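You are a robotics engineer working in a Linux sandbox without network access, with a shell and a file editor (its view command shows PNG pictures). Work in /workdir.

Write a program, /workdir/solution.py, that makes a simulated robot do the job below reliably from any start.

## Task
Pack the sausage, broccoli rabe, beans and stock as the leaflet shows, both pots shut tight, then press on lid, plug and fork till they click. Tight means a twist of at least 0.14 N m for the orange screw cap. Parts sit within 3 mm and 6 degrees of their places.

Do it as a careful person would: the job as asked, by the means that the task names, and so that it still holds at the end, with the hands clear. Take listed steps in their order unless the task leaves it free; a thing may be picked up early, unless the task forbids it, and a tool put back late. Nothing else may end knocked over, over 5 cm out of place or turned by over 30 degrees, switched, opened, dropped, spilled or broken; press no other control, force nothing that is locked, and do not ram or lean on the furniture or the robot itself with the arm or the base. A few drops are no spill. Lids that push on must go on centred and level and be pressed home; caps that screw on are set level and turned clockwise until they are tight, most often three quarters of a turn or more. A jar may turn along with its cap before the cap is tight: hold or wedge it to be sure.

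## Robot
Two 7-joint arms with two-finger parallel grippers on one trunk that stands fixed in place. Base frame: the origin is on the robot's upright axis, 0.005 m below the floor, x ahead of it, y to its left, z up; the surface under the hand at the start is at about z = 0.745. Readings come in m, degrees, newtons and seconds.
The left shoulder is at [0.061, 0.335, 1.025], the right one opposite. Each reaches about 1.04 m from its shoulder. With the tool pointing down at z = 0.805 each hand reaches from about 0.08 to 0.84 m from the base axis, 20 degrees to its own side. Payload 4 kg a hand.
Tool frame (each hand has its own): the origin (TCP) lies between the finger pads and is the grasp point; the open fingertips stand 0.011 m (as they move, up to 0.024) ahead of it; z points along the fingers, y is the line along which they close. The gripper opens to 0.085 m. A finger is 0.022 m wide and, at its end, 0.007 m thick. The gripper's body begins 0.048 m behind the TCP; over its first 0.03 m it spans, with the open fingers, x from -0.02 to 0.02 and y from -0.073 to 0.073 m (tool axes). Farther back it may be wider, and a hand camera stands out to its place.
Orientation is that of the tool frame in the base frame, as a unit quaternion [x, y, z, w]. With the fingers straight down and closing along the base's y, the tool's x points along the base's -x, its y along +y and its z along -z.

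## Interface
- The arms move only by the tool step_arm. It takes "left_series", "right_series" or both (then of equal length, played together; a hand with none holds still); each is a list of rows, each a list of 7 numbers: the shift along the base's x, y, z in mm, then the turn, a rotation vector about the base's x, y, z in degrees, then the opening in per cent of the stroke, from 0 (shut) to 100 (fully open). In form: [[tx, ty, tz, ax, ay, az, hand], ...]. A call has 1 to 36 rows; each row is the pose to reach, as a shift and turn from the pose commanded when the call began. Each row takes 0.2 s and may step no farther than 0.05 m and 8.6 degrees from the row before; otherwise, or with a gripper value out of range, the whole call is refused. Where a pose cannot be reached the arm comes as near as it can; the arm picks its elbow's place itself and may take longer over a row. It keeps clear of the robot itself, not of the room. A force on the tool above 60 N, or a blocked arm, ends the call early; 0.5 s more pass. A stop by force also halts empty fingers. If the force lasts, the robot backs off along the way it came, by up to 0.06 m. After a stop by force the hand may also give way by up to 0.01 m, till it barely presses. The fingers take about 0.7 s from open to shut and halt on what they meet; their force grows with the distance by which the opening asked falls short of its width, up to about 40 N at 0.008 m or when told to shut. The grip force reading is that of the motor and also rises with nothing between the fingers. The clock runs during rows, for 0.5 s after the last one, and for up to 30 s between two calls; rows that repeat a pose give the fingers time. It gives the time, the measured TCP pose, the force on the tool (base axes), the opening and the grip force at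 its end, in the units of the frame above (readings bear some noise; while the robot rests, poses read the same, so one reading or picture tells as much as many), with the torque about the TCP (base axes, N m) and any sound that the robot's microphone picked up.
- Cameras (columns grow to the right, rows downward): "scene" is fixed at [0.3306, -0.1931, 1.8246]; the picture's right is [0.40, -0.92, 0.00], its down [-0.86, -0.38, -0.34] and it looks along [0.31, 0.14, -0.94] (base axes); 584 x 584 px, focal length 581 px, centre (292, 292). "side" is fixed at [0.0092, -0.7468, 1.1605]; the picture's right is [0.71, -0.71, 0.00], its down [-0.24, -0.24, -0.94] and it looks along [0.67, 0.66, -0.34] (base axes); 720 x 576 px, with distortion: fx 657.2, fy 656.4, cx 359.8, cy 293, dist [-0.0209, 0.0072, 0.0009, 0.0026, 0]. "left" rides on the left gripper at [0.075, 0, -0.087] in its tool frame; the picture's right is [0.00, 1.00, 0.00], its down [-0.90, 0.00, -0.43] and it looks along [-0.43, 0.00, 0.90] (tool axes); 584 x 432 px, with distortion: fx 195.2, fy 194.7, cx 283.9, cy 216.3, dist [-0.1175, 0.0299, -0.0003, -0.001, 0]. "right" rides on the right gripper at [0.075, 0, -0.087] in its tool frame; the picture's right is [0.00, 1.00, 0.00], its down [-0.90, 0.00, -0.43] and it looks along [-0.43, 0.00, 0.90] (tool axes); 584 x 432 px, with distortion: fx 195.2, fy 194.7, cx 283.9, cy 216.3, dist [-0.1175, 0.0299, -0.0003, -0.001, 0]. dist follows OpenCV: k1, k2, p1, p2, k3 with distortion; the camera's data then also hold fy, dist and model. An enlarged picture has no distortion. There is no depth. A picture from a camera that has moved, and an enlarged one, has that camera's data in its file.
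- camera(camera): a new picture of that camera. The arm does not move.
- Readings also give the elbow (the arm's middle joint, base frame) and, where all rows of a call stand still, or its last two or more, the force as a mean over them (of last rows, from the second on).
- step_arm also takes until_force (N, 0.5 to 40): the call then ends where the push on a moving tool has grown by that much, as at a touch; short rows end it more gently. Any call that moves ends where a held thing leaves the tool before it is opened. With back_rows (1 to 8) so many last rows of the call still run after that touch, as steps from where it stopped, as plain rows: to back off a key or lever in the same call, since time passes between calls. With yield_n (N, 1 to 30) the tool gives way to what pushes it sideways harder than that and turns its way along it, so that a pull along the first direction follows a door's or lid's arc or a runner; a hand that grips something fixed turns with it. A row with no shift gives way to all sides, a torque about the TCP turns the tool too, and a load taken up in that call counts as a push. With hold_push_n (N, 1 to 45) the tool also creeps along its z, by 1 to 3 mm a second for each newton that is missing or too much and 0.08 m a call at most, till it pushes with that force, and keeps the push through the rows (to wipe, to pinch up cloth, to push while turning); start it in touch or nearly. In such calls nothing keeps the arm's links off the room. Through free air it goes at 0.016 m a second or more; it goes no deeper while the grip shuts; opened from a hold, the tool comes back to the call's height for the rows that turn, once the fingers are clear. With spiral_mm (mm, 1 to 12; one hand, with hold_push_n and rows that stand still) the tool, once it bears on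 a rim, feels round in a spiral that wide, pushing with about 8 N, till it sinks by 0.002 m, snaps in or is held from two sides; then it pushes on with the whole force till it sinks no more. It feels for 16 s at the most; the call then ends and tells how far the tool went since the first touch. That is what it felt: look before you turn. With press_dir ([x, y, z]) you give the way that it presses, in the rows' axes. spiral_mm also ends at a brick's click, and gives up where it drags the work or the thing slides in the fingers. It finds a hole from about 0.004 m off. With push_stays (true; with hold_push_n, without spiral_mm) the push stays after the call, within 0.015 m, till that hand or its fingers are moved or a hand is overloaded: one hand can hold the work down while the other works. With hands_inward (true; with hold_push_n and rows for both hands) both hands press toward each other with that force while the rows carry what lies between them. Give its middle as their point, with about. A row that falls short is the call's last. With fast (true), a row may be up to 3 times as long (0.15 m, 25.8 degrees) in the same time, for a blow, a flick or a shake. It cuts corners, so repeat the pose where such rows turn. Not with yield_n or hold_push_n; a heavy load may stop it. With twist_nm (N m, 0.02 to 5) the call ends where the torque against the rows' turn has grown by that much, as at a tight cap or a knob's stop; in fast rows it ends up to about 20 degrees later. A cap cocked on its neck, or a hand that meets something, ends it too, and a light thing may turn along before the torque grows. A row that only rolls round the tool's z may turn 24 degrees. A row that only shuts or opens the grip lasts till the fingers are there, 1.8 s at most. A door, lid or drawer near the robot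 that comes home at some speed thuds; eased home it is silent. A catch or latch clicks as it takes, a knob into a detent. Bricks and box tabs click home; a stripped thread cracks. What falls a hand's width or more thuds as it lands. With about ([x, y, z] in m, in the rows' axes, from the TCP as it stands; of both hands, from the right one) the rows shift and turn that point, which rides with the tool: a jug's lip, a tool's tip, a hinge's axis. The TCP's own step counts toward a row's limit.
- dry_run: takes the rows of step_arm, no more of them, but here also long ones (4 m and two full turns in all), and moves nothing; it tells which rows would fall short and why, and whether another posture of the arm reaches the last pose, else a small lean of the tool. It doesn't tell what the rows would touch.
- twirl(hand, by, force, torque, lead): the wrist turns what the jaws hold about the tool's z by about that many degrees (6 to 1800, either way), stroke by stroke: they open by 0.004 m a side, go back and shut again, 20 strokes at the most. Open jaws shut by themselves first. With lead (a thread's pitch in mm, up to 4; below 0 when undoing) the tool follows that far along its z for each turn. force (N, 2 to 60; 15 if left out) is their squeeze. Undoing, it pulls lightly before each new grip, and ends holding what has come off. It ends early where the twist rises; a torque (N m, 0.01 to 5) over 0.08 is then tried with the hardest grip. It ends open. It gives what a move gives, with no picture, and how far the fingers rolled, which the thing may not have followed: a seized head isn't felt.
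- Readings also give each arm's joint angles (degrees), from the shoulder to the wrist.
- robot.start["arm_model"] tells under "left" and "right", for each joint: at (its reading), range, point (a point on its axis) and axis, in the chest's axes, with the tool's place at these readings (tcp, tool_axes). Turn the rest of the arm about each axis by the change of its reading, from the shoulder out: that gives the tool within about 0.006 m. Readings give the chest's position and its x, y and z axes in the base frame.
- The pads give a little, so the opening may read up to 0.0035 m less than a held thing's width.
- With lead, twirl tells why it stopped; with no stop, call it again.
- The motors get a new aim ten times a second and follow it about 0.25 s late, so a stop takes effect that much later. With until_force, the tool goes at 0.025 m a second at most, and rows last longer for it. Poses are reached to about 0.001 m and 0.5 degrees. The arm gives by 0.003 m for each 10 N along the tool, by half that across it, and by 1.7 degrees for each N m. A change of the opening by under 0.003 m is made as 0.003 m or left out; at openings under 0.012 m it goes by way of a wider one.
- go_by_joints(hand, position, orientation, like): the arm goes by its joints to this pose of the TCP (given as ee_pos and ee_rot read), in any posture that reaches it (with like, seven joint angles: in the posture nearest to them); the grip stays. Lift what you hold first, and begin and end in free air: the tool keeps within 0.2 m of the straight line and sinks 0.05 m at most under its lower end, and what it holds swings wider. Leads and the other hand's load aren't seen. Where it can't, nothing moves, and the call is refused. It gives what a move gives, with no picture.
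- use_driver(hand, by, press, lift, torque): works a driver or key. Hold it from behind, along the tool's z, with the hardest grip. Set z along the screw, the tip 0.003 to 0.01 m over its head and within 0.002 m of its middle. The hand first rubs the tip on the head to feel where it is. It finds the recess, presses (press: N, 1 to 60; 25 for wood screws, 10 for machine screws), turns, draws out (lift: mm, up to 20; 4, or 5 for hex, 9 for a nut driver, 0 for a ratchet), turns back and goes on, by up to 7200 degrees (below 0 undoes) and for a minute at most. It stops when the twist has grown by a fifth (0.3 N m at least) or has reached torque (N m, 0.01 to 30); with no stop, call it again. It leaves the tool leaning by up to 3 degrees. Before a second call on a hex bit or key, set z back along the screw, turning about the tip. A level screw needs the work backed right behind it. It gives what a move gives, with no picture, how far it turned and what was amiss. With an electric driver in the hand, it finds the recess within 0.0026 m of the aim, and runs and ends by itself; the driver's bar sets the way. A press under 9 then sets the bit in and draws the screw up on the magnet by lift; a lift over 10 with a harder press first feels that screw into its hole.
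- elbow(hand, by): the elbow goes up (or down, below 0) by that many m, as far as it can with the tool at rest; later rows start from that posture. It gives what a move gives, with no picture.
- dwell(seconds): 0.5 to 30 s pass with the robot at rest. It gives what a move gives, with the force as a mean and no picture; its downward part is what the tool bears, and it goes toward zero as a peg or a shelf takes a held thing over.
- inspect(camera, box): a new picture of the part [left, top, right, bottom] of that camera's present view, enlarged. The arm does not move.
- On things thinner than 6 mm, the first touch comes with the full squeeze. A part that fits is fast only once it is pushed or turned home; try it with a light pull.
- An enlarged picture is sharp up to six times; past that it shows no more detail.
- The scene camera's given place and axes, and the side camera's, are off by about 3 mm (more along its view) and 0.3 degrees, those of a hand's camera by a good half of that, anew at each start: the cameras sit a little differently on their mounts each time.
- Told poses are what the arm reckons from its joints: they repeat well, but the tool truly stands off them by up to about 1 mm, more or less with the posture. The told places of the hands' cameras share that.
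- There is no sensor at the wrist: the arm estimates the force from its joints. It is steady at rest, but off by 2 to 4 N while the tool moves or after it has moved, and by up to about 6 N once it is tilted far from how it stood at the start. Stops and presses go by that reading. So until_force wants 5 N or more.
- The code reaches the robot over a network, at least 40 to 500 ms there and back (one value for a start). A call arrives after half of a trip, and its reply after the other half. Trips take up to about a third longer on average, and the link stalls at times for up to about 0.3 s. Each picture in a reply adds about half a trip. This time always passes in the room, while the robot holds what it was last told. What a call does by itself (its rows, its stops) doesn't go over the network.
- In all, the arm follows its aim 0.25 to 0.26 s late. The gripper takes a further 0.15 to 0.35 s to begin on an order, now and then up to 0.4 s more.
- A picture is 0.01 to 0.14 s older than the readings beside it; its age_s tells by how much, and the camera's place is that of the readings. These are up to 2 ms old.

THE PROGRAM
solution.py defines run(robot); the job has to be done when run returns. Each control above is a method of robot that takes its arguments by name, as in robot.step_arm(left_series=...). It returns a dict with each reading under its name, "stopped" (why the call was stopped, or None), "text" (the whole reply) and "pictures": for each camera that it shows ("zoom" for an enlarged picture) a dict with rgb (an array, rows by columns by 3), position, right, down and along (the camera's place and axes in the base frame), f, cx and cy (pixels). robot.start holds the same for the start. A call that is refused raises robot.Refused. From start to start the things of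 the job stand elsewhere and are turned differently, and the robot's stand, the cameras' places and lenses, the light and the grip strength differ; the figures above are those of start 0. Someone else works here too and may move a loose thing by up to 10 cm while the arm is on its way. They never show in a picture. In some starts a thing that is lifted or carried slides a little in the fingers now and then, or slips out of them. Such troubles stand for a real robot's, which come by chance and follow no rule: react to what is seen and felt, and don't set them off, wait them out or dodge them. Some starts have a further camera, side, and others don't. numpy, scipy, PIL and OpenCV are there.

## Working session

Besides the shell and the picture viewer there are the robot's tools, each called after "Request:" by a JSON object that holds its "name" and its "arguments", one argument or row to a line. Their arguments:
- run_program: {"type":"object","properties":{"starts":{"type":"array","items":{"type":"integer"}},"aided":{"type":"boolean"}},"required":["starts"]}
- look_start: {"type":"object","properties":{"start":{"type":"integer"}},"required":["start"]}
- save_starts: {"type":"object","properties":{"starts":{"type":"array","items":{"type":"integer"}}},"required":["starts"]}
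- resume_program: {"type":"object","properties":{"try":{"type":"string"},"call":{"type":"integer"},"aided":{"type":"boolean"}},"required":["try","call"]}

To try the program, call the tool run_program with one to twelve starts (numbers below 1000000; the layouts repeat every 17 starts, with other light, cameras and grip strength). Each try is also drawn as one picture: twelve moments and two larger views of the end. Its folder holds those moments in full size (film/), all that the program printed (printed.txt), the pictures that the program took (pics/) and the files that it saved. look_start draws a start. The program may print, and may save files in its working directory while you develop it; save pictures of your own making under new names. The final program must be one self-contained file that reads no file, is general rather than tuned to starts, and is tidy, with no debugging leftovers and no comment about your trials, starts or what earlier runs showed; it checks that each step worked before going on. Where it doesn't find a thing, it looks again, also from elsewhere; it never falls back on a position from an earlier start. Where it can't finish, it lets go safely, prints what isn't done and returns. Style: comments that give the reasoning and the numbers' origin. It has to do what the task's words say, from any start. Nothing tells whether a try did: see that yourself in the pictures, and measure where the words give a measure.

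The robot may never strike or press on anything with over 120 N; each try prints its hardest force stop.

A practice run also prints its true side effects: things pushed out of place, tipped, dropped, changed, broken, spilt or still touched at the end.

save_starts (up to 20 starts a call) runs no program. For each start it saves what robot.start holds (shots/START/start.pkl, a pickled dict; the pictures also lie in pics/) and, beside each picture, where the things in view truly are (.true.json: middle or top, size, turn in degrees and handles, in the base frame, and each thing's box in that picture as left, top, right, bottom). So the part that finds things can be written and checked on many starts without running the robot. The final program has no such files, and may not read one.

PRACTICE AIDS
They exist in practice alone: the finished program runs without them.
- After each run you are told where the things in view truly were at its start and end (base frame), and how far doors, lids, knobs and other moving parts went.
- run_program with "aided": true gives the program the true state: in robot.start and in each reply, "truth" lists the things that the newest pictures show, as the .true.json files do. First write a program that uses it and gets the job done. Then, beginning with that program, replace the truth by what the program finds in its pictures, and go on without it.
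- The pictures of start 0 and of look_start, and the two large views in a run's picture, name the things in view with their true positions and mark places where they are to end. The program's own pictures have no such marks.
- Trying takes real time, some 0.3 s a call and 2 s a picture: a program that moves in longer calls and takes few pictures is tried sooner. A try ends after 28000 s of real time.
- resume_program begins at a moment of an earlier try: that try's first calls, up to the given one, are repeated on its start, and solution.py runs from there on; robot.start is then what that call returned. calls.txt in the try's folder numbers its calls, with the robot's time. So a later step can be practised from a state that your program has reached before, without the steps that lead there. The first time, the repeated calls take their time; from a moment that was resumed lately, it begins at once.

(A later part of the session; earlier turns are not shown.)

```bash
cd /workdir && cat src/40_view* src/50_fit*
```

```text
# ------------------------------------------------------------------------------------- cameras

def camera_pose(picture):
    pose = shift(*np.array(picture["position"], float) * 1000)
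    pose[:3, :3] = np.array([picture["right"], picture["down"], picture["along"]], float).T
    return pose


def project(picture, pose, points):
    """Where points fall in a picture; those behind the lens land far outside it."""
    x, y, depth = apply(inv(pose), points).T
    x, y = x / np.maximum(depth, 1e-3), y / np.maximum(depth, 1e-3)
    if picture.get("dist") is not None:
        k1, k2, p1, p2, k3 = picture["dist"]
        r2 = np.minimum(x * x + y * y, 9.0)
        radial = 1 + r2 * (k1 + r2 * (k2 + r2 * k3))
        x, y = (x * radial + 2 * p1 * x * y + p2 * (r2 + 2 * x * x),
                y * radial + 2 * p2 * x * y + p1 * (r2 + 2 * y * y))
    pixels = np.c_[x * picture["f"] + picture["cx"],
                   y * picture.get("fy", picture["f"]) + picture["cy"]]
    return np.clip(pixels - 0.5, -2e4, 2e4)


def sample(image, pixels):
    return cv2.remap(image, np.float32(pixels), None, cv2.INTER_LINEAR,
                     borderMode=cv2.BORDER_REPLICATE)


class View:
    """A picture with the place of its camera."""

    def __init__(self, camera, picture, pose, covers):
        self.camera, self.picture = camera, picture
        self.screens = []       # (pose, solids) that may stand between the camera and a part
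        self.contrast = 1.0     # what is left of it where the picture is taken through the lid
        self.place(pose)
        self.rgb = cv2.GaussianBlur(np.asarray(picture["rgb"], np.float32), (0, 0), 0.8)
        self.size = np.array(self.rgb.shape[1::-1])
        self.covered = cv2.dilate(self.paint(covers), np.ones((5, 5), np.uint8))
        self.table = np.ones_like(self.covered)     # where things are sought

    def place(self, pose):
        self.pose, self.eye = pose, pose[:3, 3]

    def pixels(self, points):
        return project(self.picture, self.pose, points)

    def colours(self, points):
        """The picture at a sheet of points."""
        return sample(self.rgb, self.pixels(points.reshape(-1, 3)).reshape(*points.shape[:2], 2))

    def tones(self, colours):
        red, green, blue = np.moveaxis(np.log(colours + 8), -1, 0)     # 8 tames grain in the dark
        return np.stack([red - green, blue - green, green], -1) - self.camera.cast

    def paint(self, pieces):
        """A mask of the convex pieces."""
        mask = np.zeros(self.rgb.shape[:2], np.uint8)
        for piece in pieces:
            cv2.fillConvexPoly(mask, cv2.convexHull(np.int32(self.pixels(piece).round())), 1)
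        return mask

    def under(self, mask, pixels):
        column, row = np.clip(pixels.round(), 0, self.size - 1).astype(int).T
        return mask[row, column] > 0

    def shows(self, pixels):
        inside = ((pixels > 2) & (pixels < self.size - 3)).all(1)
        return inside & ~self.under(self.covered, pixels)

    def screened(self, points):
        rays = (self.eye - points) / norm(self.eye - points, axis=1, keepdims=True)
        steps = (points[:, None] + np.arange(4, 75, 4)[:, None] * rays[:, None]).reshape(-1, 3)
        hidden = np.zeros(len(steps), bool)
        for pose, solids in self.screens:
            hidden |= distance(apply(inv(pose), steps), solids) < 1
        return hidden.reshape(len(points), -1).any(1)

    def cover(self, kind, pose):
        """Leaves a thing out of all that is sought in this picture from now on, but not where
        other things may lie on it."""
        if kind not in (BOX, BOARD, RACK):
            self.covered |= cv2.dilate(np.uint8(figure(kind, pose, self.paint)[0]),
                                       np.ones((3, 3), np.uint8))

    def keep_to_table(self, level):
        """Leaves out what lies over 40 mm beyond the blue table top, such as other tables."""
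        blue = np.uint8(BLUE.match(self.tones(cv2.blur(self.rgb, (5, 5)))) > 0.5)
        blue = cv2.morphologyEx(blue, cv2.MORPH_OPEN, np.ones((7, 7), np.uint8))
        _, labels, stats, _ = cv2.connectedComponentsWithStats(blue)
        areas = np.r_[0, stats[1:, cv2.CC_STAT_AREA]]
        self.table = np.zeros_like(blue)
        if areas.any():
            hull = cv2.convexHull(cv2.findNonZero(np.uint8(areas[labels] > areas.max() / 20)))
            margin = 40 * self.picture["f"] / (self.eye[2] - level)
            cv2.polylines(cv2.fillConvexPoly(self.table, hull, 1), [hull], True, 1, int(2 * margin))


class Camera:
    """The scene camera, or the one on an arm's hand."""

    def __init__(self, robot, name, arm=None):
        self.robot, self.name, self.arm = robot, name, arm
        self.lens = robot.start["pictures"][name]
        self.mount = inv(self.carrier) @ camera_pose(self.lens)
        self.stood = self.carrier       # the carrier's pose at the last picture
        self.error = np.eye(4)          # takes the told place to the true one, in carrier axes
        self.cast = np.array([0.07, -0.06, 4.75])       # the room's light is warm

    @property
    def carrier(self):
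        return self.arm.pose if self.arm else np.eye(4)

    def look(self, points=None, margin=0.0):
        """A new picture; with points, one enlarged round them."""
        if points is None:
            picture = self.robot.camera(camera=self.name)["pictures"][self.name]
        else:
            pose = self.carrier @ self.mount
            size = np.array(np.shape(self.lens["rgb"])[1::-1])
            pixels = np.clip(project(self.lens, pose, points), 0, size)
            border = 2 * margin * self.lens["f"] / norm(points.mean(0) - pose[:3, 3])
            share = np.clip(((np.ptp(pixels, axis=0) + border) / size).max(), 1 / 6, 1)
            corner = np.clip((pixels.min(0) + pixels.max(0) - share * size) / 2,
                             0, (1 - share) * size)
            box = [int(edge) for edge in (*corner, *(corner + share * size))]
            picture = self.robot.inspect(camera=self.name, box=box)["pictures"]["zoom"]
        # The picture is newer than the last reading, so it tells better where the hand rests.
        self.stood = camera_pose(picture) @ inv(self.mount)
        covers = hand_pieces(self.arm.gap) if self.arm else []
        return View(self, picture, self.stood @ self.error @ self.mount,
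                    [apply(self.stood, piece) for piece in covers])

    def balance(self, view):
        """Takes this camera's colour cast and brightness from the blue table top."""
        for spread in (0.09, 0.06, 0.04):
            off = view.tones(view.rgb[view.covered == 0]) - [-0.12, 0.08, 0]
            table = (norm(off[:, :2], axis=1) < spread) & (np.abs(off[:, 2]) < 0.7)
            if table.sum() > 1000:
                self.cast = self.cast + np.median(off[table], axis=0)
# ----------------------------------------------------------------------------- fitting outlines

def outline(view, pieces, spacing):
    """Points along the pieces' joint outline, with the way along it and the way out of it."""
    found = []
    for piece in pieces:
        local = apply(inv(view.pose), piece)
        flat = np.float32(local[:, :2] / np.maximum(local[:, 2:], 1))
        corners = piece[cv2.convexHull(flat, returnPoints=False)[:, 0]]
        sides = np.roll(corners, -1, axis=0) - corners
        rays = (corners - view.eye) / norm(corners - view.eye, axis=1, keepdims=True)
        out = np.cross(sides, rays)
        lengths = norm(out, axis=1) + 1e-9          # as foreshortened in the picture
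        marks = np.arange(spacing / 2, lengths.sum(), spacing)
        side = np.searchsorted(np.cumsum(lengths), marks)
        along, out = sides[side] / lengths[side, None], out[side] / lengths[side, None]
        points = corners[side] + along * (marks - np.cumsum(lengths)[side] + lengths[side])[:, None]
        others = view.paint([other for other in pieces if other is not piece])
        free = ~view.under(others, view.pixels(points + out))
        found.append(np.stack([points, along, out])[:, free])
    return np.concatenate(found, axis=1)


def trace(view, edge, pose, span, sharp):
    """Seeks the edge within a span to both sides of where the pose puts it: roughly by colour,
    or sharply by the steepest change. Gives points, their way out, offsets and their merit,
    which is below zero where the point is hidden."""
    pieces = [apply(pose, piece) for piece in edge.pieces]
    spacing = np.clip(np.ptp(np.vstack(edge.pieces), axis=0).max() / 40, 0.6, 3)
    points, along, out = outline(view, pieces, spacing)
    offsets = np.arange(-16, 17) * span / 12
    sheet = points[:, None] + offsets[:, None] * out[:, None]
    colours = np.mean([view.colours(sheet + aside * spacing * along[:, None])
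                       for aside in (-0.4, 0, 0.4)], axis=0)
    match = edge.colour.match(view.tones(colours))

    def sides(values, near, far):
        return [np.mean([values[:, 4 + way * k:29 + way * k] for k in range(near, far + 1)], axis=0)
                for way in (-1, 1)]

    inner, outer = sides(match, 1, 4)
    merit = outer - inner if edge.sort == "window" else inner - outer
    bright = colours.mean(2)
    level = bright.mean(1, keepdims=True) + 20
    if edge.sort == "line":
        merit = (bright[:, 4:29] - np.maximum(*sides(bright, 4, 4))) / level * 25
    elif edge.sort == "rim":
        merit = np.subtract(*sides(bright, 1, 3)) / level * 8 / view.contrast
    elif sharp and edge.sort != "tangle":
        change = norm(np.subtract(*sides(colours, 1, 3)), axis=2) / level
        merit = change * (2 + 4 * np.clip(merit.max(1, keepdims=True), 0, 1))
    weighed = merit * (1 - 0.4 * (offsets[4:29] / span) ** 2)
    top = weighed.argmax(1)
    peak = np.maximum(merit - 0.7 * merit[np.arange(len(top)), top, None], 0) * (
        np.abs(np.arange(25) - top[:, None]) < 4) + 1e-9
    shown = (view.shows(view.pixels(points)) & view.shows(view.pixels(points + 1.5 * out))
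             & ~view.screened(points))
    return (points, out, peak @ offsets[4:29] / peak.sum(1),
            np.where(shown, np.clip(weighed.max(1), 0, 1), -1))


def fit(views, kind, pose, doubt, span=8):
    """Moves a pose till the thing's outline lies on the pictures' edges. Doubt is how far the
    pose may be off, along and about its length, its width and the vertical; it settles what the
    pictures leave open, mainly depth. Also gives the share of the outline in view that the pictures bear out."""
    guess = pose
    axes = np.kron(np.eye(2), turn(z=heading(pose[:3, 1]) - 90)[:3, :3])
    stiffness = axes / np.square(doubt) @ axes.T
    finest = max(1.5, 2 * min(norm(pose[:3, 3] - view.eye) / view.picture["f"] for view in views))
    stages = [(wide, False) for wide in (32, 32, 16, 16, 8, 8, 4) if wide <= span]
    for span, sharp in stages + [(finest + 1, True), (finest, True), (finest, True)]:
        traces = [trace(view, edge, pose, span, sharp) for view in views for edge in kind.edges
                  if sharp or edge.sort != "line"]
        points, out, offset, merit = map(np.concatenate, zip(*traces))
        slopes = np.c_[out, np.radians(np.cross(points - pose[:3, 3], out))]
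        step = np.zeros(6)
        # Neighbouring points err alike, so the whole outline counts as some 20 measurements.
        for scatter in np.geomspace(span, max(span / 6, 1.5 * kind.rough), 4):
            weight = np.maximum(merit, 0) ** 2 * 20 / len(merit) * (1.5 / scatter) ** 2 / (
                1 + ((offset - slopes @ step) / scatter) ** 2) ** 2
            step = np.linalg.solve(slopes.T * weight @ slopes + stiffness,
                                   slopes.T * weight @ offset + stiffness @ between(pose, guess))
        pose = moved(pose, step)
    borne = (merit > 0.3) & (np.abs(offset - slopes @ step) < finest / 4 + 1.5 * kind.rough)
    return pose, borne.sum() / max((merit >= 0).sum(), 0.2 * len(merit))


def surest(fits):
    """The first fit that is borne out beyond doubt, else the best."""
    best = None
    for result in fits:
        best = max(best or result, result, key=lambda result: result[1])
        if best[1] > 0.9:
            break
    return best


def hunt(view, kind, pose, doubt):
    """Fits from the pose and then from all round it, as one fit may catch on a nearby edge."""
    starts = [(pose, 4)] + [(shift(*aside) @ pose, span) for span in (16, 8) for aside in [
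        (0, 0, 0), *rings((9, 0), count=6)]]
    return surest(fit([view], kind, start, doubt, span) for start, span in starts)


def figure(kind, pose, paint):
    """Masks of where the thing shows its colour, and of a band round that where it should not.
    The band is widest at the ends, so that a piece of something longer is no match."""
    middle = kind.points.mean(0)
    body, *inner = kind.edges
    inside = paint([apply(pose, piece) for piece in body.pieces])
    for edge in inner:
        if edge.sort == "window":
            inside &= 1 - paint([apply(pose, piece) for piece in edge.pieces])
    size = np.ptp(kind.points[:, :2], axis=0)
    growth = np.r_[1 + np.clip(0.35 * size, 12, 40) / size, 1]
    return inside > 0, paint([apply(pose, middle + (piece - middle) * growth)
                              for piece in body.pieces]) > inside


def likeness(view, kind, pose):
    """How well the colours bear the pose out, from 0 to 1."""
    means = []
    for mask in figure(kind, pose, view.paint):
        match = kind.edges[0].colour.match(view.tones(view.rgb[mask & (view.covered == 0)]))
        means.append(match.sum() / max(len(match), 0.4 * mask.sum(), 1))
    return means[0] - means[1]


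def posture(view, kind, pose, doubt, span):
    """Fits a thing whose outline leaves its turn in doubt, or the plug, which may lie on its
    side."""
    def clarity(result):
        merit = np.concatenate([trace(view, edge, result[0], 2.0, True)[3]
                                for edge in kind.marks or kind.edges])
        return np.where(merit < 0, 0.3, merit).mean() + (0 if kind.marks else result[1])

    guesses = [pose] + [pose @ turn(z=kind.period / 2)] * (kind in (BOX, LID, FORK, BOARD))
    if kind is PLUG:        # lying, it rests on its flange and its knob, tipped by 99 degrees
        x, y, z = apply(pose, [0, 0, 11])
        ground = z - (7.8 if tilt(pose) > 55 else 11)
        guesses += [shift(x, y, ground)] + [shift(x, y, ground + 7.8) @ turn(z=angle) @ turn(y=99)
                                            @ shift(z=-11) for angle in range(0, 360, 40)]
    return max((fit([view], kind, guess, doubt, span) for guess in guesses), key=clarity)


def leaning(view, kind, pose):
    """Poses that look much like this one: of a thing that fell and came to rest on something."""
    middle = shift(z=kind.height / 2)
    sight = view.eye - (pose @ middle)[:3, 3]
    for rise, slope in [(0, 0), (25, 0), (50, 0)] + [(15, 25), (30, 50)] * any(kind.tips):
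        for side in range(0, 360 if slope else 1, 180 if kind.period else 60):
            yield (shift(*sight * rise / sight[2]) @ pose @ middle
                   @ turn(*apply(turn(z=side), [0, slope, 0])) @ inv(middle))


def candidates(view, kind, middle, radius, count, angles):
    """Rough poses where the thing may stand within a radius of the middle, the best first.
    The picture is laid flat at the thing's own height and matched with its figure at each turn."""
    size = np.ptp(kind.points[:, :2], axis=0).max()
    cell = max(2.0, size / 70)
    height = middle[2] + kind.points[:, 2].mean()
    half = int(0.8 * size / cell) + 8
    steps = np.arange(-radius - half * cell, radius + half * cell, cell)
    xs, ys = np.meshgrid(middle[0] + steps, middle[1] + steps)
    sheet = np.stack([xs, ys, np.full_like(xs, height)], -1)
    pixels = view.pixels(sheet.reshape(-1, 3))
    shown = view.shows(pixels).reshape(xs.shape)
    match = np.where(shown, kind.edges[0].colour.match(view.tones(view.colours(sheet))), 0.25)

    def paint(pieces):
        mask = np.zeros((2 * half + 1,) * 2, np.uint8)
        for piece in pieces:
            rays = piece - view.eye
            flat = (view.eye + rays * (height - view.eye[2]) / rays[:, 2:] - middle)[:, :2]
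            cv2.fillConvexPoly(mask, cv2.convexHull(np.int32((flat / cell + half).round())), 1)
        return mask

    best, turns = np.zeros(xs.shape), np.zeros(xs.shape)
    for angle in angles or range(0, kind.period or 1, 6):
        inside, band = figure(kind, shift(*middle) @ turn(z=angle), paint)
        pattern = inside / inside.sum() - band / max(band.sum(), 1)
        score = cv2.filter2D(np.float32(match), -1, np.float32(pattern))
        turns[score > best] = angle
        best = np.maximum(best, score)
    best *= view.under(view.table, pixels).reshape(xs.shape)
    best *= np.hypot(xs - middle[0], ys - middle[1]) < radius
    poses = []
    while len(poses) < count and best.max() > 0.2:
        peak = np.unravel_index(best.argmax(), best.shape)
        poses.append(shift(xs[peak], ys[peak], middle[2]) @ turn(z=turns[peak]))
        best[distance(apply(inv(poses[-1]), sheet.reshape(-1, 3)) * [1, 1, 0], kind.solids[:2])
             .reshape(xs.shape) < 15] = 0
    return poses


def seek(view, kind, middle, radius, count=1, angles=None, least=0.25, closer=None):
    """The likeliest poses of so many things of a kind, on the level of the middle. Closer gives
    an enlarged picture of a candidate, in which to judge it."""
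    span = 8 if np.ptp(kind.points) < 150 else 16 if np.ptp(kind.points) < 300 else 32
    rated = []
    for rough in candidates(view, kind, np.asarray(middle), radius, count + 3, angles):
        close = closer(kind, rough) if closer else view
        pose, support = posture(close, kind, rough, (20, 20, 0.5, 0.01, 0.01, 10), span)
        rated.append((likeness(close, kind, pose) * (0.5 + support), pose))
        if sum(score > 0.8 for score, _ in rated) == count:      # nothing else scores over 0.45
            break
    poses = []
    for score, pose in sorted(rated, key=lambda pair: -pair[0]):
        if score > least and all(apart(pose, other) > 20 for other in poses):
            poses.append(pose)
    return poses[:count]
```

```bash
cd /workdir && cat src/60_bench*
```

```text
# ------------------------------------------------------------------------- the bench, and plans

@dataclass(eq=False)
class Thing:
    kind: Kind
    pose: np.ndarray
    clicked: bool = False
    corrections: int = 0    # how often it was to be set right in its place

    @property
    def lying(self):
        return not self.kind.period and tilt(self.pose) > 55


@dataclass
class Plan:
    """A grip, and the poses in which the part is taken and left. These are turned so that the
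    grip suits them, which makes no odds to a part that is round or alike at both ends."""
    cost: float
    arm: Arm
    grip: np.ndarray        # the tool's pose in the part's axes
    take: np.ndarray
    leave: np.ndarray
    goal: np.ndarray        # where the part is to end, whichever way round


def grips(thing, most_pitch):
    """(cost, grip) for the ways to hold a thing. The hand leans only about the line along which
    the jaws close, so that the pads stay flat on the part."""
    hold = HOLDS[thing.kind]

    def by_corner(x, z, pitch, corner):
        return (shift(x, 0, z) @ turn(y=pitch) @ DOWN
                @ shift(-corner * PAD_HALF, 0, -tip_ahead(hold.width)))

    if thing.lying:
        # To stand it up the hand leans one way as it takes it and the other as it leaves it,
        # with one corner of the pads just off the table each time.
        radius = hold.width / 2 - 1
        return [(5, by_corner(-side * radius, hold.tip + PAD_HALF * np.tan(np.radians(pitch)) - 1,
                              side * pitch, -side))
                for pitch in (30, 36, 42, 54) for side in (-1, 1) if most_pitch > 45
                ] + [(0, by_corner(-radius, hold.tip + PAD_HALF, 95, 0))] * (most_pitch > 95)
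    found = []
    for pitch in (0, -10, 10, -20, 20, -30, 30, -45, -60):
        corner = np.sign(pitch)
        for rank, along in enumerate(hold.shifts if abs(pitch) <= most_pitch else ()):
            grip = by_corner(along + corner * PAD_HALF * (1 - abs(pitch) / 65), hold.tip, pitch,
                             corner)
            ends = [grip, shift(along) @ turn(z=180) @ shift(-along) @ grip]
            sides = (-86.5, 86.5) if thing.kind is BOX else (0,)
            found += [(abs(pitch) / 5 + 2 * ((rank + 1) // 2), shift(y=side) @ end)
                      for end in ends[:2 if thing.kind.period == 360 else 1] for side in sides]
    return sorted(found, key=lambda pair: pair[0])


@lru_cache(maxsize=None)
def symmetries(kind, leaving):
    """Costs and turns that leave a part as it was. A sausage may also be rolled a little, and a
    bundle stood on the edge of its foot, from where it falls flat."""
    rolls = [(0, np.eye(4))]
    if kind is SAUSAGE:
        rolls += [(abs(roll) / 4, shift(z=12.5) @ turn(x=roll) @ shift(z=-12.5))
                  for roll in (-7, 7, -14, 14)]
    if kind is BUNDLE and leaving:
        rolls += [(5, shift(z=2.7) @ turn(x=roll)) for roll in (-8, 8)]
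    costs, turns = zip(*[(cost, turn(z=angle) @ roll) for cost, roll in rolls
                         for angle in range(0, 360, kind.period or 15)])
    return np.array(costs), np.array(turns)


def nearest(arms, pose):
    return min(arms, key=lambda arm: arm.polar(pose)[1])


class Bench:
    """What is known of the table and the things on it."""

    def __init__(self):
        self.level = 740.0      # the table top, until a hand camera has measured it
        self.things = []        # all that is not packed, the box too
        self.packed = []        # places that are filled
        self.ghosts = []        # what the scene camera showed and a close look did not
        self.overview = None    # the last scene picture with the arms out of the way

    def all(self, kind):
        return [thing for thing in self.things if thing.kind is kind]

    @property
    def box(self):
        return self.all(BOX)[0]

    @property
    def top(self):
        """What a carried part has to pass over."""
        return self.level + max([RIM] + [place.pose[2, 3] + place.kind.height
                                         for place in self.packed])

    def wanted(self, kind):
        return sum(place.kind is kind and place not in self.packed for place in PLACES)

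    def box_sign(self):
        """What shows where the box stands, and its pose on the box."""
        if not self.wanted(LID):
            return LID, shift(z=LID_TOP - 12.7)
        return BOX if self.wanted(DIVIDER) else DIVIDED_BOX, np.eye(4)

    def in_box(self, thing):
        x, y, _ = apply(inv(self.box.pose), thing.pose[:3, 3])
        return thing.kind is not BOX and abs(x) < 126 and abs(y) < 88

    def move_box(self, pose):
        """Takes in the box's new pose; what lies in it or on it has gone along."""
        change = pose @ inv(self.box.pose)
        for thing in [self.box, *filter(self.in_box, self.things)]:
            thing.pose = change @ thing.pose

    def add(self, kind, pose, eye):
        """Takes in a thing seen from afar. If it stands on something, it is nearer along the line
        of sight than it seemed."""
        thing, sight = Thing(kind, pose), eye - pose[:3, 3]
        if kind in HOLDS and kind not in (LID, DIVIDER):
            ground = self.ground(thing)
            rise = max(np.median(ground), ground.mean()) - self.level
            thing.pose = shift(*sight * rise / sight[2]) @ pose
        self.things.append(thing)

    def lose(self, thing, how):
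        """Forgets where a thing is, and gives the setback to raise."""
        self.things.remove(thing)
        self.ghosts.append(thing)
        return Setback(f"the {thing.kind.name} {how}")

    def misfit(self, thing, place):
        """How far a part is from a place, as a share of the task's 3 mm and 6 degrees. A sausage
        may roll 2.3 mm to a rail whatever is done, so that counts for less."""
        off = between(place.pose, inv(self.box.pose) @ thing.pose @ min(
            symmetries(thing.kind, False)[1][:360 // (thing.kind.period or 15)],
            key=lambda spin: -(thing.pose @ spin)[:3, 0] @ (self.box.pose @ place.pose)[:3, 0]))
        off *= [1, 0.7, 1, 0, 1, 1] if thing.kind is SAUSAGE else [1] * 5 + [thing.kind.period > 0]
        return max(norm(off[:2]) / 3, norm(off[3:]) / 6, (off[2] - place.proud) / 3)

    def others(self, but):
        contents = [Thing(place.kind, self.box.pose @ place.pose) for place in self.packed]
        return [thing for thing in self.things + contents if thing is not but]

    def mask(self, view, but=None):
        """Leaves all that is known out of a picture, but for what is under the box lid: something
        may lie over that."""
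        for thing in self.others(but):
            if thing in self.things or self.wanted(LID):
                view.cover(thing.kind, thing.pose)
        return view

    def clearance(self, points, others):
        """The least distance from the points to the other things, up to 30 mm."""
        least = 30.0
        for thing in others:
            local = apply(inv(thing.pose), points)
            low, high = thing.kind.bounds
            near = local[((local > low - least) & (local < high + least)).all(1)]
            if len(near):
                least = min(least, distance(near, thing.kind.solids).min())
                if least < -1:
                    break
        return least

    def ground(self, thing):
        """The level of what lies under a thing, at points all round it."""
        points = apply(thing.pose, thing.kind.shell * 1.1)
        levels = np.full(len(points), self.level)
        for other in self.others(thing):
            if other.kind in (BOARD, LID, BOX):
                base = other.kind.solids[0]
                over = distance(apply(inv(other.pose), points) * [1, 1, 0] + [0, 0, 1], [base]) < 0
                levels[over] = np.maximum(levels[over], other.pose[2, 3] + base[2] + base[5])
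        return levels

    def screens(self, kind):
        """What may hide a thing's outline from a hand camera."""
        if kind is DIVIDED_BOX:     # the food
            return [(self.box.pose, [block((-122, 122), (-85, 85), (0, 40))])]
        if kind in (BOX, LID):
            return []
        return [(self.box.pose, WALLS)] + [
            (thing.pose, thing.kind.solids) for thing in self.others(None)
            if thing.kind is RACK or thing.kind is DIVIDER and thing not in self.things]

    def room(self, tool, gap, others):
        """The hand's clearance. The table may come close, as its height is well known."""
        points = apply(tool, hand_points(round(gap)))
        lowest = apply(tool, hand_points(round(max(gap - 8, 0))))[:, 2].min()
        return -99 if min(lowest, points[:, 2].min()) < self.level + 0.7 else self.clearance(
            points, others)

    def stance(self, arm, kind, grip, pose, others, leaving, spare):
        """(cost, stance) of the best way to have the part at a pose in this grip, or None.
        To take a part the jaws need more room, as its spot is less sure than its place."""
        hold, best = HOLDS[kind], None
        gap = hold.free + (0 if leaving else 4)
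        sweeps = (0, -CAP_START / 2, -CAP_START) if leaving and kind is CAP else (0,)
        others = [other for other in others
                  if apart(other.pose, pose) < 170 + norm(other.kind.bounds[1][:2])]
        if not kind.period and tilt(pose) > 3:      # of a tipped one, start with its y level
            pose = pose @ turn(z=heading(pose[2, :2]))
        costs, turns = symmetries(kind, leaving)
        tools = np.array([pose @ turns @ turn(z=sweep) @ grip for sweep in sweeps])
        costs = (costs + np.abs(arm.twist(tools[0])) / 60
                 + np.maximum(norm(arm.wrist(tools[0]), axis=1) - 600, 0) / 60)
        if apart(arm.aim, pose) < 60:       # a hand that is there already should not swing round
            cos = (np.einsum("nij,ij->n", tools[0][:, :3, :3], arm.aim[:3, :3]) - 1) / 2
            costs = costs + np.minimum(np.degrees(np.arccos(np.clip(cos, -1, 1))) / 10, 4)
        for index in sorted(np.flatnonzero(arm.reaches(tools, HOVER, spare).all(0)),
                            key=costs.item):
            for drop in hold.drops if leaving else (0,):
                cost = costs[index] + drop / 2
                if best and cost >= best[0]:
                    break
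                room = min(self.room(shift(z=drop) @ tool, gap, others) for tool in tools[:, index])
                cost += max((2 if leaving else 6) - room, 0)
                if room > (0.3 if leaving else -1.0) and (not best or cost < best[0]):
                    best = cost, shift(z=drop) @ pose @ turns[index]
        return best

    def plan(self, arms, thing, goal, most_pitch, spare=6.0):
        """The best plan to bring a thing to a pose in one grip, or None."""
        others, best = self.others(thing), None
        for (cost, grip), arm in itertools.product(grips(thing, most_pitch), arms):
            if best and cost >= best.cost:
                break
            take = self.stance(arm, thing.kind, grip, thing.pose, others, False, spare)
            leave = take and self.stance(arm, thing.kind, grip, goal, others, True, spare / 2)
            if leave and (not best or cost + take[0] + leave[0] < best.cost):
                best = Plan(cost + take[0] + leave[0], arm, grip, take[1], leave[1], goal)
        return best

    def spots(self, thing):
        """(clearance, pose) for the free spots to set a thing down: on the board, or where the
        scene picture shows the table or showed a part."""
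        if thing.kind is LID:       # too large for those, but it lies well across the open box
            return [(30, self.box.pose @ shift(z=RIM) @ turn(z=angle)) for angle in (-90, 90)]
        if thing.kind is DIVIDER:   # it stands nowhere but in its rack
            return [(30, rack.pose @ slot) for rack in self.all(RACK) for slot in IN_RACK
                    if all(apart(rack.pose @ slot, other.pose) > 15
                           for other in self.all(DIVIDER) if other is not thing)]
        others = self.others(thing)
        view, found = self.overview, []
        margin = 1 + 8 / thing.kind.bounds[1] * [1, 1, 0]
        for x, y, angle in grid(range(250, 800, 25), range(-550, 551, 25),
                                range(0, min(thing.kind.period, 180) or 1, 45)):
            pose = shift(x, y, self.level) @ turn(z=angle + heading(thing.pose[:3, 0]))
            foot = apply(pose, thing.kind.shell[::4] * margin)
            boards = [board for board in self.all(BOARD) if distance(
                apply(inv(board.pose), foot + [0, 0, 6]), BOARD.solids).max() < 0]
            if boards:
                pose, foot = shift(z=BOARD.height) @ pose, foot + [0, 0, BOARD.height]
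            bare = (WOOD if boards else BLUE).match(view.tones(view.colours(foot[None])))[0] > 0.3
            if (bare | view.under(view.covered, view.pixels(foot))).mean() < 0.95:
                continue
            room = self.clearance(apply(pose, thing.kind.shell),
                                  [other for other in others if other not in boards])
            if room > 10:
                found += [(room, pose @ turn(z=end))
                          for end in range(0, thing.kind.period or 1, 180)]
        return found

    def relay(self, arms, thing, goal):
        """A plan that brings a thing to a free spot from which it can go on to its goal: for
        the other hand to take it, or for a new grip. A thing that can't be stood up as it lies
        is first laid down facing the shoulder."""
        def awkward(spot):
            return (max(abs(nearest(arms, end).polar(spot[1])[1] - 500) for end in (thing.pose, goal))
                    - 8 * spot[0])

        spots = [pose for _, pose in sorted(self.spots(thing), key=awkward)]
        plans = []
        for spot in spots[:12] + spots[12::max(len(spots) // 40, 1)]:
            onward = self.without(thing).plan(arms, Thing(thing.kind, spot), goal,
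                                              HOLDS[thing.kind].pitch, 12.0)
            first = onward and self.plan(arms, thing, spot, 60)
            if first:
                first.cost += onward.cost + 6
                plans.append(first)
                if len(plans) == 4:
                    break
        if plans:
            return min(plans, key=lambda plan: plan.cost)
        for spot, arm in itertools.product(spots[:5] if thing.lying else [], arms):
            swing = arm.polar(spot)[0] + 180 - heading(thing.pose[:3, 2])
            laid = moved(thing.pose, np.r_[spot[:3, 3] - [*thing.pose[:2, 3], self.ground(thing).max()],
                                           0, 0, swing])
            if first := self.plan(arms, thing, laid, 100):
                return first
        return None

    def choose(self, arms, places):
        """The next move toward filling one of these places: a thing, a plan, and the place,
        which is None if the thing only goes to a free spot for now. A part that lies astray in
        the box goes first, as it is in the others' way."""
        pairs = [(thing, place) for place in places for thing in self.all(place.kind)]
        moves = []
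        for thing, place in [pair for pair in pairs if self.in_box(pair[0])] or pairs:
            goal = self.box.pose @ place.pose
            plan = self.plan(arms, thing, goal, HOLDS[place.kind].pitch)
            cost = (plan.cost if plan else 100) + self.in_box(thing) * apart(thing.pose, goal)
            moves.append((cost, thing, plan, place))
        _, thing, plan, place = min(moves, key=lambda move: move[0])
        # A bundle's outline does not tell how it is tipped, so off an edge it first goes on the flat.
        ground = self.ground(thing)
        if plan and thing.kind is BUNDLE and np.percentile(ground, 40) < ground.max():
            plan.cost += 100
        if not plan or plan.cost > 12 and not self.in_box(thing):
            relay = self.relay(arms, thing, self.box.pose @ place.pose)
            if relay and (not plan or relay.cost < plan.cost):
                return thing, relay, None
        return thing, plan, place

    def plan_slide(self, arms, goal):
        """A plan to slide the box to a pose; its contents go along."""
        kind, on_box = self.box_sign()
        kind = LID if kind is LID else BOX
        take, leave = self.box.pose @ on_box, goal @ on_box
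        others = [thing for thing in self.others(self.box) if thing.kind is not kind]
        plans = [Plan(cost + abs(arm.twist(take @ grip)) / 60, arm, grip, take, leave, goal)
                 for (cost, grip), arm in itertools.product(grips(Thing(kind, take), 30), arms)
                 if arm.reaches(np.array([take, leave]) @ grip, HOVER, 4).all()
                 and self.room(take @ grip, HOLDS[kind].free + 8, others) > 2]
        return min(plans, key=lambda plan: plan.cost, default=None)

    def without(self, thing):
        bench = copy.copy(self)
        bench.things = [other for other in self.things if other is not thing]
        return bench

    def effort(self, arms, box):
        """What the remaining work in and right beside the box would cost, were it to stand there.
        What can't be got at counts 100."""
        def cost_of(part, arms, others, leaving):
            return next((cost + way[0] for cost, grip in grips(part, HOLDS[part.kind].pitch)
                         for arm in arms if (way := self.stance(
                             arm, part.kind, grip, part.pose, others, leaving, 5))), 100)

        others = self.all(LEAFLET) + [Thing(BOX, box)]
        total = sum(cost_of(part, arms, others + self.all(BOARD), False)
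                    for part in self.all(SAUSAGE) + self.all(FORK)
                    if self.clearance(apply(part.pose, part.kind.shell), others) < 25)
        for place in PLACES:
            part = Thing(place.kind, box @ place.pose)
            if place not in self.packed:
                total += cost_of(part, arms, others, True)
            others.append(part)
        return total

    def handier(self, arms):
        """A pose nearer the robot to which the box can slide so that more of its places come
        within reach, or None. Short slides are preferred: they need not be undone."""
        box = self.box
        best = (self.effort(arms, box.pose) - 50, None)
        if best[0] < 50:
            return None
        others = [thing for thing in self.things if thing is not box]
        for far, side, angle in grid((25, 42, 70, 100), (0, -30, 30, -60, 60), (0, -10, 10, -22, 22)):
            way = np.r_[apply(turn(z=heading(-box.pose[:2, 3]) + side), [far, 0, 0]), 0, 0, angle]
            if all(self.clearance(apply(moved(box.pose, way * share), BOX.shell), others) > 7 * share
                   for share in (1, 0.65, 0.3)) and self.plan_slide(arms, moved(box.pose, way)):
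                pose = moved(box.pose, way)
                cost = self.effort(arms, pose) + abs(angle) / 3 + 25 * (far > STRAY)
                best = min(best, (cost, pose), key=lambda pair: pair[0])
        return best[1]
```

```bash
cd /workdir && sed -n 108,168p src/20_parts.py
```

```text
             for lane in LANES for y in (-1, 1)]
            + [block((-8.5, 46.5), (y * 25.8, y * 28.2), (0, 13)) for y in (-1, 1)]
            + [block((x - 6.5, x + 6.5), (y * 79, y * 86), (0, 49)) for x in SLOTS for y in (-1, 1)]
            + [drum(28.4, (0, 11.3), BEAN_RING), drum(25, (0, 11.3), STOCK_RING)])

BOX = Kind("box",
           [Edge(CREAM, [slab(125.7, 87.7, 4, 4, 55.7)], "rim")],
           [block((-126, 126), (-88, 88), (0, FLOOR))] + WALLS + FITTINGS, 360,
           marks=[Edge(CREAM, [rings((28.4, 11.3), at=BEAN_RING),
                               rings((25, 11.3), at=STOCK_RING)], "rim")])
DIVIDER = Kind("divider", [Edge(TEAL, [slab(83.8, 2, 0.8, 0.5, 45.5)])],
               [block((-84, 84), (-2, 2), (0, 46))], 180)
SAUSAGE = Kind("sausage", [Edge(BROWN, [capsule(13.1, 47.8) + [0, 0, 12.5]])],
               [block((-47, 47), (-12, 12), (0, 25), 10)], 180, 0.6)
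BUNDLE = Kind("broccoli rabe",
              [Edge(LEAF, [rings((18.7, 4.8), (19.9, 13.6), (17.6, 23.4))], "tangle")],
              [drum(20, (0, 28))], rough=0.8)
# The pots are clear: what shows is their filling, and the bean pot's rim as a faint line.
BEANS = Kind("bean pot",
             [Edge(BEIGE, [rings((24, 0.7), (23.3, 29.1))]), Edge(BEIGE, [rings((25, 36))], "line")],
             [drum(25.5, (0, 36))], rough=0.3)
STOCK = Kind("stock pot", [Edge(YELLOW, [rings((20.2, 28.8))])],
             [drum(21, (0, 30)), drum(17.3, (30, 44))])
POT_LID = Kind("green lid", [Edge(GREEN, [rings((28.4, 0), (28.4, 13.2))])], [drum(28.5, (0, 15))])
CAP = Kind("orange cap", [Edge(ORANGE, [rings((21, 0.6), (21.3, 9), (19.9, 14.8))])],
           [drum(21, (0, 15))])
LID = Kind("box lid",
           [Edge(TEAL, [slab(129.3, 91.3, 2, 0, 10.5)]),
            Edge(TEAL, [slab(118.5, 80.5, 0.1, 12.7)], "window")],
           [block((-130, 130), (-92, 92), (0, 12.7)), block((-40, 40), (-7, 7), (0, 34))]
           + [block((x - 4, x + 4), (y - 2, y + 2), (0, 24)) for x in (-40, 20) for y in (-43, -61)],
           360, marks=[Edge(Colour(175, (0.15, 1.3), spread=0.3), [rings((8.8, 12.7), at=VENT)])])
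PLUG = Kind("plug",
            [Edge(RED, [rings((8.9, 6), (8.9, 7.5)), rings((6.9, 8), (6.9, 17.1), (5, 20))])],
            [drum(9, (0, 20))])
FORK = Kind("fork",
            [Edge(GREY, [grid((-69.8, 24), (-6.7, 6.7), (1.5, 11)),
                         grid((23.9, 69.7), (-10.7, 10.7), (5.5, 7.5))])],
            [block((-70, 22), (-7, 7), (0, 13)), block((22, 70), (-11, 11), (0, 8))], 360, 0.3)
# The rack is known by the two dividers that stand in it, 40 mm apart and 5 mm up.
IN_RACK = (shift(0, -20, 5), shift(0, 20, 5))
RACK = Kind("rack", [Edge(TEAL, [apply(slot, DIVIDER.points) for slot in IN_RACK])],
            [block((-52, 52), (-32, 32), (0, 18))], 180)
# The leaflet leans back by 30 degrees; its origin is at its foot, and steps stand in for it.
LEAFLET = Kind("leaflet",
               [Edge(PAPER, [apply(shift(z=3) @ turn(y=30), grid([0], (-210, 210), (0, 300)))])],
               [block((z * 0.577, 170), (-210, 210), (0, z + 20)) for z in range(0, 260, 20)],
               360, 2.0)
BOARD = Kind("board", [Edge(WOOD, [slab(104, 98, 3, 0, 12)])],
             [block((-104, 104), (-98, 98), (0, 12))], 180, 1.2)
RING = Kind("wooden ring", [Edge(WOOD, [rings((16, 0), (16, 10))])], [drum(16, (0, 12))])


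@dataclass(frozen=True)
class Hold:
    """How a kind of part is held."""
    tip: float              # height of the fingertips over the part's foot
    width: float            # what the jaws read on it
    squeeze: float          # the opening asked for; food dents from 7 N, and 2 mm short gives 6
    free: float             # the least opening that lets it go
    shifts: tuple = (0,)    # where along the part the fingers may take it, the best first
```

```bash
cd /workdir && sed -n 1,300p src/70_job.py
```

```text
# ------------------------------------------------------------------------------------- the job

FLAT = (8, 8, 1.2, 0.05, 0.05, 8)       # doubt in the pose of a thing that stands on known ground
SURE = 0.55                             # the least share of an outline that a picture must bear out
CLEAR = 0.8                             # false fits reach up to 0.7, true ones mostly over 0.9


class Job:
    def __init__(self, robot):
        self.robot = robot
        self.arms = [Arm(robot, side) for side in ("left", "right")]
        self.eyes = {arm: Camera(robot, arm.side, arm) for arm in self.arms}
        self.scene = Camera(robot, "scene")
        self.bench = Bench()
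        self.calibrated = []
        self.load = None            # (arm, thing) while a thing is held
        self.in_hand = None         # that thing's pose in the tool's axes
        self.flaws = {}             # for each place, whether its part had to be left off it
        self.box_home = None        # where the box stood before the robot drew it nearer

    # ---- moving about

    def travel(self, arm, goal):
        """Brings the hand to the goal, over all things and round the leaflet."""
        points = hand_points(round(arm.opening))[::3]
        if self.load and self.load[0] is arm:
            points = np.vstack([points, apply(self.in_hand, self.load[1].kind.shell)])
        below = max(pose[2, 3] - apply(pose, points)[:, 2].min() for pose in (arm.aim, goal))
        leaflets = self.bench.all(LEAFLET)
        for inward in (0, 60, 120, 200):
            poses = arm.route(goal, self.bench.top + 12 + below, inward)
            rooms = [self.bench.clearance(apply(pose, points), leaflets) for pose in poses]
            if min(rooms) >= min(15, rooms[0] - 2, rooms[-1] - 2):
                break
        if not arm.follow(poses) and arm.reading["stopped"]:
            raise Setback(f"the {arm.side} arm was stopped: {arm.reading['stopped']}")
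        arm.raise_elbow()
        if norm(between(arm.aim, goal)) > 1 and not arm.line(goal):
            raise Setback(f"the {arm.side} arm falls short")

    def park(self, arms):
        for arm in arms:
            if norm(between(arm.aim, arm.home)) > 20:
                self.travel(arm, arm.home)
                arm.unwind()

    def go(self, arm, goal):
        self.park([other for other in self.arms if other is not arm])
        way = between(arm.aim, goal)
        if norm(way[:2]) > 15 or norm(way[3:]) > 12:
            self.travel(arm, goal)
        elif norm(way) > 0.2:
            arm.line(goal)

    def look_down(self, arm, point, height):
        """A wide picture from above a point. The camera is pitched by 25 degrees on the hand."""
        azimuth, radius = arm.polar(shift(*point))[:2]
        poses = [arm.from_polar(azimuth, radius, self.bench.level + height, 0, pitch, 0)
                 for pitch in (-25, -10, 10, -40, -50)]
        self.go(arm, next((pose for pose in poses if arm.reaches(pose)),
                          arm.within_reach(poses[-1 if radius > 500 else 2])))
        return self.eyes[arm].look(rings((1.5 * height, point[2]), at=point))

    # ---- seeing

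    def look_at(self, arm, kind, pose, margin=8):
        view = self.eyes[arm].look(apply(pose, kind.points), margin)
        view.screens = self.bench.screens(kind)
        return view

    def calibrate(self, arm):
        """Finds how a hand camera truly sits, which is some mm off the told place: its shift
        from the finger pads, seen against the box's pale floor, its tilt from the level rim."""
        if arm in self.calibrated:
            return
        camera, box = self.eyes[arm], self.bench.box
        arm.jaws(60)
        wide = self.look_down(arm, box.pose[:3, 3], 125)
        camera.balance(wide)
        tool = camera.stood
        pads = Kind("pads", [Edge(DARK, [
            apply(shift(z=tip_ahead(arm.gap) - 15.2) @ turn(x=90),
                  slab(PAD_HALF, 15, 3.5, side * arm.gap / 2, side * (arm.gap / 2 + PAD_THICK)))
            for side in (-1, 1)])], [])
        close = camera.look(apply(tool, pads.points), 8)
        close.covered[:] = 0
        pose = box.pose
        for _ in range(3):
            seen, pad_support = fit([close], pads, tool, (5, 5, 5, 0.01, 0.01, 0.2))
            wide.place(tool @ inv(seen) @ wide.pose)
            pose, support = hunt(wide, BOX, levelled(pose), (15, 15, 15, 0.3, 0.3, 5))
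            wide.place(moved(tool, np.r_[0, 0, 0, -lean(pose[:3, 2])]) @ inv(tool) @ wide.pose)
            close.place(wide.pose)
        if support < CLEAR or pad_support < SURE:
            raise Setback("the box does not show clearly")
        camera.error = inv(tool) @ wide.pose @ inv(camera.mount)
        box.pose = posture(wide, BOX, levelled(pose), FLAT, 4)[0]
        self.calibrated.append(arm)
        self.bench.level += (box.pose[2, 3] - self.bench.level) / len(self.calibrated)

    def survey(self):
        """Finds all that is not packed yet in the scene picture. What is found is masked out,
        so the plainest things come first. The box's walls hide what lies in it."""
        bench = self.bench
        self.park(self.arms)
        view = bench.overview = self.scene.look()
        self.scene.balance(view)
        view.keep_to_table(bench.level)
        self.find_box(view, (600, 0), 750)
        bench.things = [thing for thing in bench.things
                        if thing.kind in (BOX, RACK, LEAFLET) or bench.in_box(thing)
                        or likeness(view, thing.kind, thing.pose) > 0.5]
        bench.mask(view)
        for kind in (LEAFLET, LID, DIVIDER, BOARD, POT_LID, CAP, PLUG, BUNDLE, SAUSAGE, STOCK,
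                     BEANS, FORK, RING):
            count = (bench.wanted(kind) if kind in HOLDS else 1) - len(bench.all(kind))
            for pose in self.spot(view, kind, count) if count > 0 else []:
                bench.add(kind, pose, view.eye)
                view.cover(kind, pose)

    def spot(self, view, kind, count):
        """Where the scene picture shows so many things of a kind. What a close look has twice
        failed to bear out is passed over."""
        def closer(kind, pose):
            return bench.mask(self.scene.look(apply(pose, kind.points), 25))

        bench, box = self.bench, self.bench.box.pose
        middle = np.array([600, 0, bench.level])
        if kind is LEAFLET:
            behind = box[:3, 1] * np.sign(box[0, 1])
            return seek(view, kind, box[:3, 3] + 170 * behind, 200,
                        angles=list(heading(behind) + np.arange(-48, 49, 6)))
        if kind is DIVIDER and count == 2:
            for rack in seek(view, RACK, middle, 750, closer=closer):
                bench.things = [thing for thing in bench.things if thing.kind is not RACK]
                bench.add(RACK, rack, view.eye)
                return [rack @ slot for slot in IN_RACK]
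        ghosts = [ghost.pose for ghost in bench.ghosts if ghost.kind is kind]
        poses = seek(view, kind, middle, 750, count + len(ghosts) // 2, closer=closer)
        return [pose for pose in poses if sum(apart(pose, ghost) < 15 for ghost in ghosts) < 2][:count]

    def find_box(self, view, middle, radius):
        """Seeks the box in a picture; once it is shut, its lid. It keeps its sense of which
        end is which, as the contents hide the marks."""
        kind, on_box = self.bench.box_sign()
        for pose in seek(view, kind, [*middle[:2], self.bench.level + on_box[2, 3]], radius,
                         least=0.45):
            pose = pose @ inv(on_box)
            if not self.bench.all(BOX):
                self.bench.things.append(Thing(BOX, pose))
            box = self.bench.box
            pose = pose @ turn(z=0 if pose[:3, 0] @ box.pose[:3, 0] > 0 else 180)
            if norm(between(box.pose, pose) * [1, 1, 0, 0, 0, 2]) > 10:
                self.bench.move_box(pose)
            return True
        return False

    def sweep(self, kind):
        """Looks for a thing with the hand cameras: in the box, then all over the table."""
        stations = [box.pose[[1, 0, 2], 3] for box in self.bench.all(BOX)]
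        for y, x, level in [*stations, *grid((0, -300, 300, -600, 600), (400, 700),
                                             [self.bench.level])]:
            arm = nearest(self.arms, shift(x, y))
            view = self.look_down(arm, (x, y, level), 210)
            if kind is BOX:
                self.eyes[arm].balance(view)
                if self.find_box(view, (x, y), 250):
                    return
                continue
            view.keep_to_table(level)
            for pose in seek(self.bench.mask(view), kind, (x, y, level), 250, least=0.45):
                self.bench.add(kind, pose, view.eye)
                return
        raise Setback(f"the {kind.name} is nowhere to be seen")

    def measure_box(self, arm):
        """Measures the box from where the hand is, so that the arm's own error drops out."""
        box = self.bench.box
        kind, on_box = self.bench.box_sign()
        view = self.look_at(arm, kind, box.pose @ on_box)
        if self.load:
            view.cover(self.load[1].kind, self.eyes[arm].stood @ self.in_hand)
        for lid in self.bench.all(LID):     # the rim shows through it, at half the contrast
            if self.bench.in_box(lid) or self.load == (arm, lid):
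                kind, view.contrast = BOX, 0.45
        pose, support = hunt(view, kind, box.pose @ on_box, FLAT)
        if support > SURE:
            self.bench.move_box(levelled(pose) @ inv(on_box))
        return support > SURE

    def measure(self, arm, thing):
        """Measures a loose thing from above it. Gives the picture and the doubt that is left.
        Its size tells its height to some 3 mm; if that puts it flat on known ground, the ground
        tells it better."""
        kind, bench = thing.kind, self.bench
        view = self.look_at(arm, kind, thing.pose, 14)
        doubt = (12, 12, 15, *(8 if free else 0.05 for free in kind.tips), 30 if kind is PLUG else 12)
        if kind is DIVIDER and not bench.in_box(thing):
            doubt = FLAT        # the rack holds it so
        pose, support = surest(posture(view, kind, thing.pose, doubt, span) for span in (8, 16))
        if support < CLEAR and kind not in (DIVIDER, LID):
            wider = bench.mask(self.look_at(arm, kind, thing.pose, 40), thing)
            for rough in candidates(wider, kind, thing.pose[:3, 3], 40, 1, None):
                other = surest(fit([wider], kind, guess, np.multiply(doubt, 2.5), 16)
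                               for guess in leaning(wider, kind, rough))
                if other[1] > max(support, CLEAR - 0.1):
                    view, (pose, support) = wider, other
        if support < SURE or likeness(view, kind, pose) < 0.2:
            raise bench.lose(thing, "is not where it was seen")
        thing.pose = pose
        foot, sight = apply(pose, kind.shell[kind.shell[:, 2] == 0])[:, 2], view.eye - pose[:3, 3]
        for ground in np.unique(bench.ground(thing)) if kind is not DIVIDER else ():
            if np.abs(foot - ground).max() < 6.5 and abs(pose[2, 3] - ground) < 5:
                flat = shift(*sight * (ground - pose[2, 3]) / sight[2]) @ levelled(pose)
                flat, borne = fit([view], kind, flat, FLAT, 4)
                if borne > support - 0.2:
                    thing.pose = flat
                    return view, FLAT
        return view, doubt

    def measure_load(self):
        """Measures how the held thing sits in the fingers; it may have slid. The jaws leave it
        free only along their pads and about the line between them."""
        arm, thing = self.load
        view = self.look_at(arm, thing.kind, arm.pose @ self.in_hand)
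        tool = self.eyes[arm].stood
        pivot = 0.05 if thing.kind is BUNDLE else 3
        for doubt, span in (((1.2, 0.4, 1.5, 0.3, pivot, 0.7), 4), ((6, 1, 8, 1, 5 * pivot, 3), 16)):
            pose, support = fit([view], thing.kind, tool @ self.in_hand, doubt, span)
            if support > SURE and arm.holds(HOLDS[thing.kind]):
                self.in_hand = inv(tool) @ pose
                return
        raise Setback(f"the {thing.kind.name} does not sit in the fingers")

    def check(self, arm, thing, place):
        """Measures a part that was left in its place, and the box, which may have been nudged.
        The box lid hides the box."""
        if thing.kind is not LID:
            self.measure_box(arm)
        goal = self.bench.box.pose @ place.pose
        view = self.look_at(arm, thing.kind, goal, 10)
        doubt = (6, 6, 3, 3, 3, 6) if place.push or place.kind is CAP else (6, 6, 0.7, 0.1, 0.1, 6)
        for doubt, span in ((doubt, 8), ((12, 12, 8, 0.1, 10, 15), 16)):
            thing.pose, support = fit([view], thing.kind, goal, doubt, span)
            if support > SURE:
                return
        if not thing.clicked:
            raise self.bench.lose(thing, "does not show in its place")

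    # ---- handling

    def pick(self, thing, plan, most_pitch):
        """Takes the thing, and gives the plan as the close look has amended it."""
        arm, hold, bench = plan.arm, HOLDS[thing.kind], self.bench
        arm.jaws(min(hold.width + 24, STROKE))
        self.go(arm, arm.within_reach(shift(z=HOVER) @ plan.take @ plan.grip))
        first, doubt = self.measure(arm, thing)
        plan = bench.plan([arm], thing, plan.goal, most_pitch, spare=0)
        if not plan:
            raise Setback(f"the {thing.kind.name} needs another plan")
        tool, stance = plan.take @ plan.grip, inv(thing.pose) @ plan.take
        gaps = [min(hold.free + more, STROKE) for more in (20, 12, 6, 2)]
        arm.jaws(next((gap for gap in gaps if bench.room(tool, gap, bench.others(thing)) > min(
            2.0, bench.room(tool, gaps[-1], bench.others(thing)) - 0.1))))
        self.go(arm, shift(z=HOVER) @ tool)
        if not arm.lower(shift(z=4) @ tool, 0):
            raise Setback(f"something is in the way of the fingers at the {thing.kind.name}")
        # A last look: someone may just have moved it, and two pictures tell its height.
        second = self.look_at(arm, thing.kind, thing.pose)
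        if fit([second], thing.kind, thing.pose, doubt, 4)[1] < SURE - 0.15:
            raise bench.lose(thing, "has been moved")
        thing.pose = fit([first, second], thing.kind, thing.pose, doubt, 4)[0]
        arm.lower(thing.pose @ stance @ plan.grip, 3)
        if not arm.grip(hold):
            raise Setback(f"the jaws missed the {thing.kind.name}")
        self.load, self.in_hand = (arm, thing), inv(plan.grip)
        thing.pose = thing.pose @ stance
        return plan

    def let_go(self):
        (arm, thing), self.load = self.load, None
        thing.pose = arm.pose @ self.in_hand
        arm.jaws(HOLDS[thing.kind].free)
        arm.rise(HOVER)

    def hover(self, leave):
        """Carries the load to above where it is to be left, clear of the box and all in it."""
        arm = self.load[0]
        lift = max(self.bench.top + 12 - leave[2, 3], 45 if self.load[1].kind is LID else 25)
        self.go(arm, arm.within_reach(shift(z=lift) @ leave @ inv(self.in_hand)))

    def set_down(self, leave):
        arm = self.load[0]
        self.hover(leave)
        arm.lower(shift(z=-1) @ leave @ inv(self.in_hand), 10)
        self.let_go()

    def line_up(self, plan, place):
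        """Measures box and load from above the place; gives the pose in which to leave it."""
        (arm, thing), bench = self.load, self.bench
```

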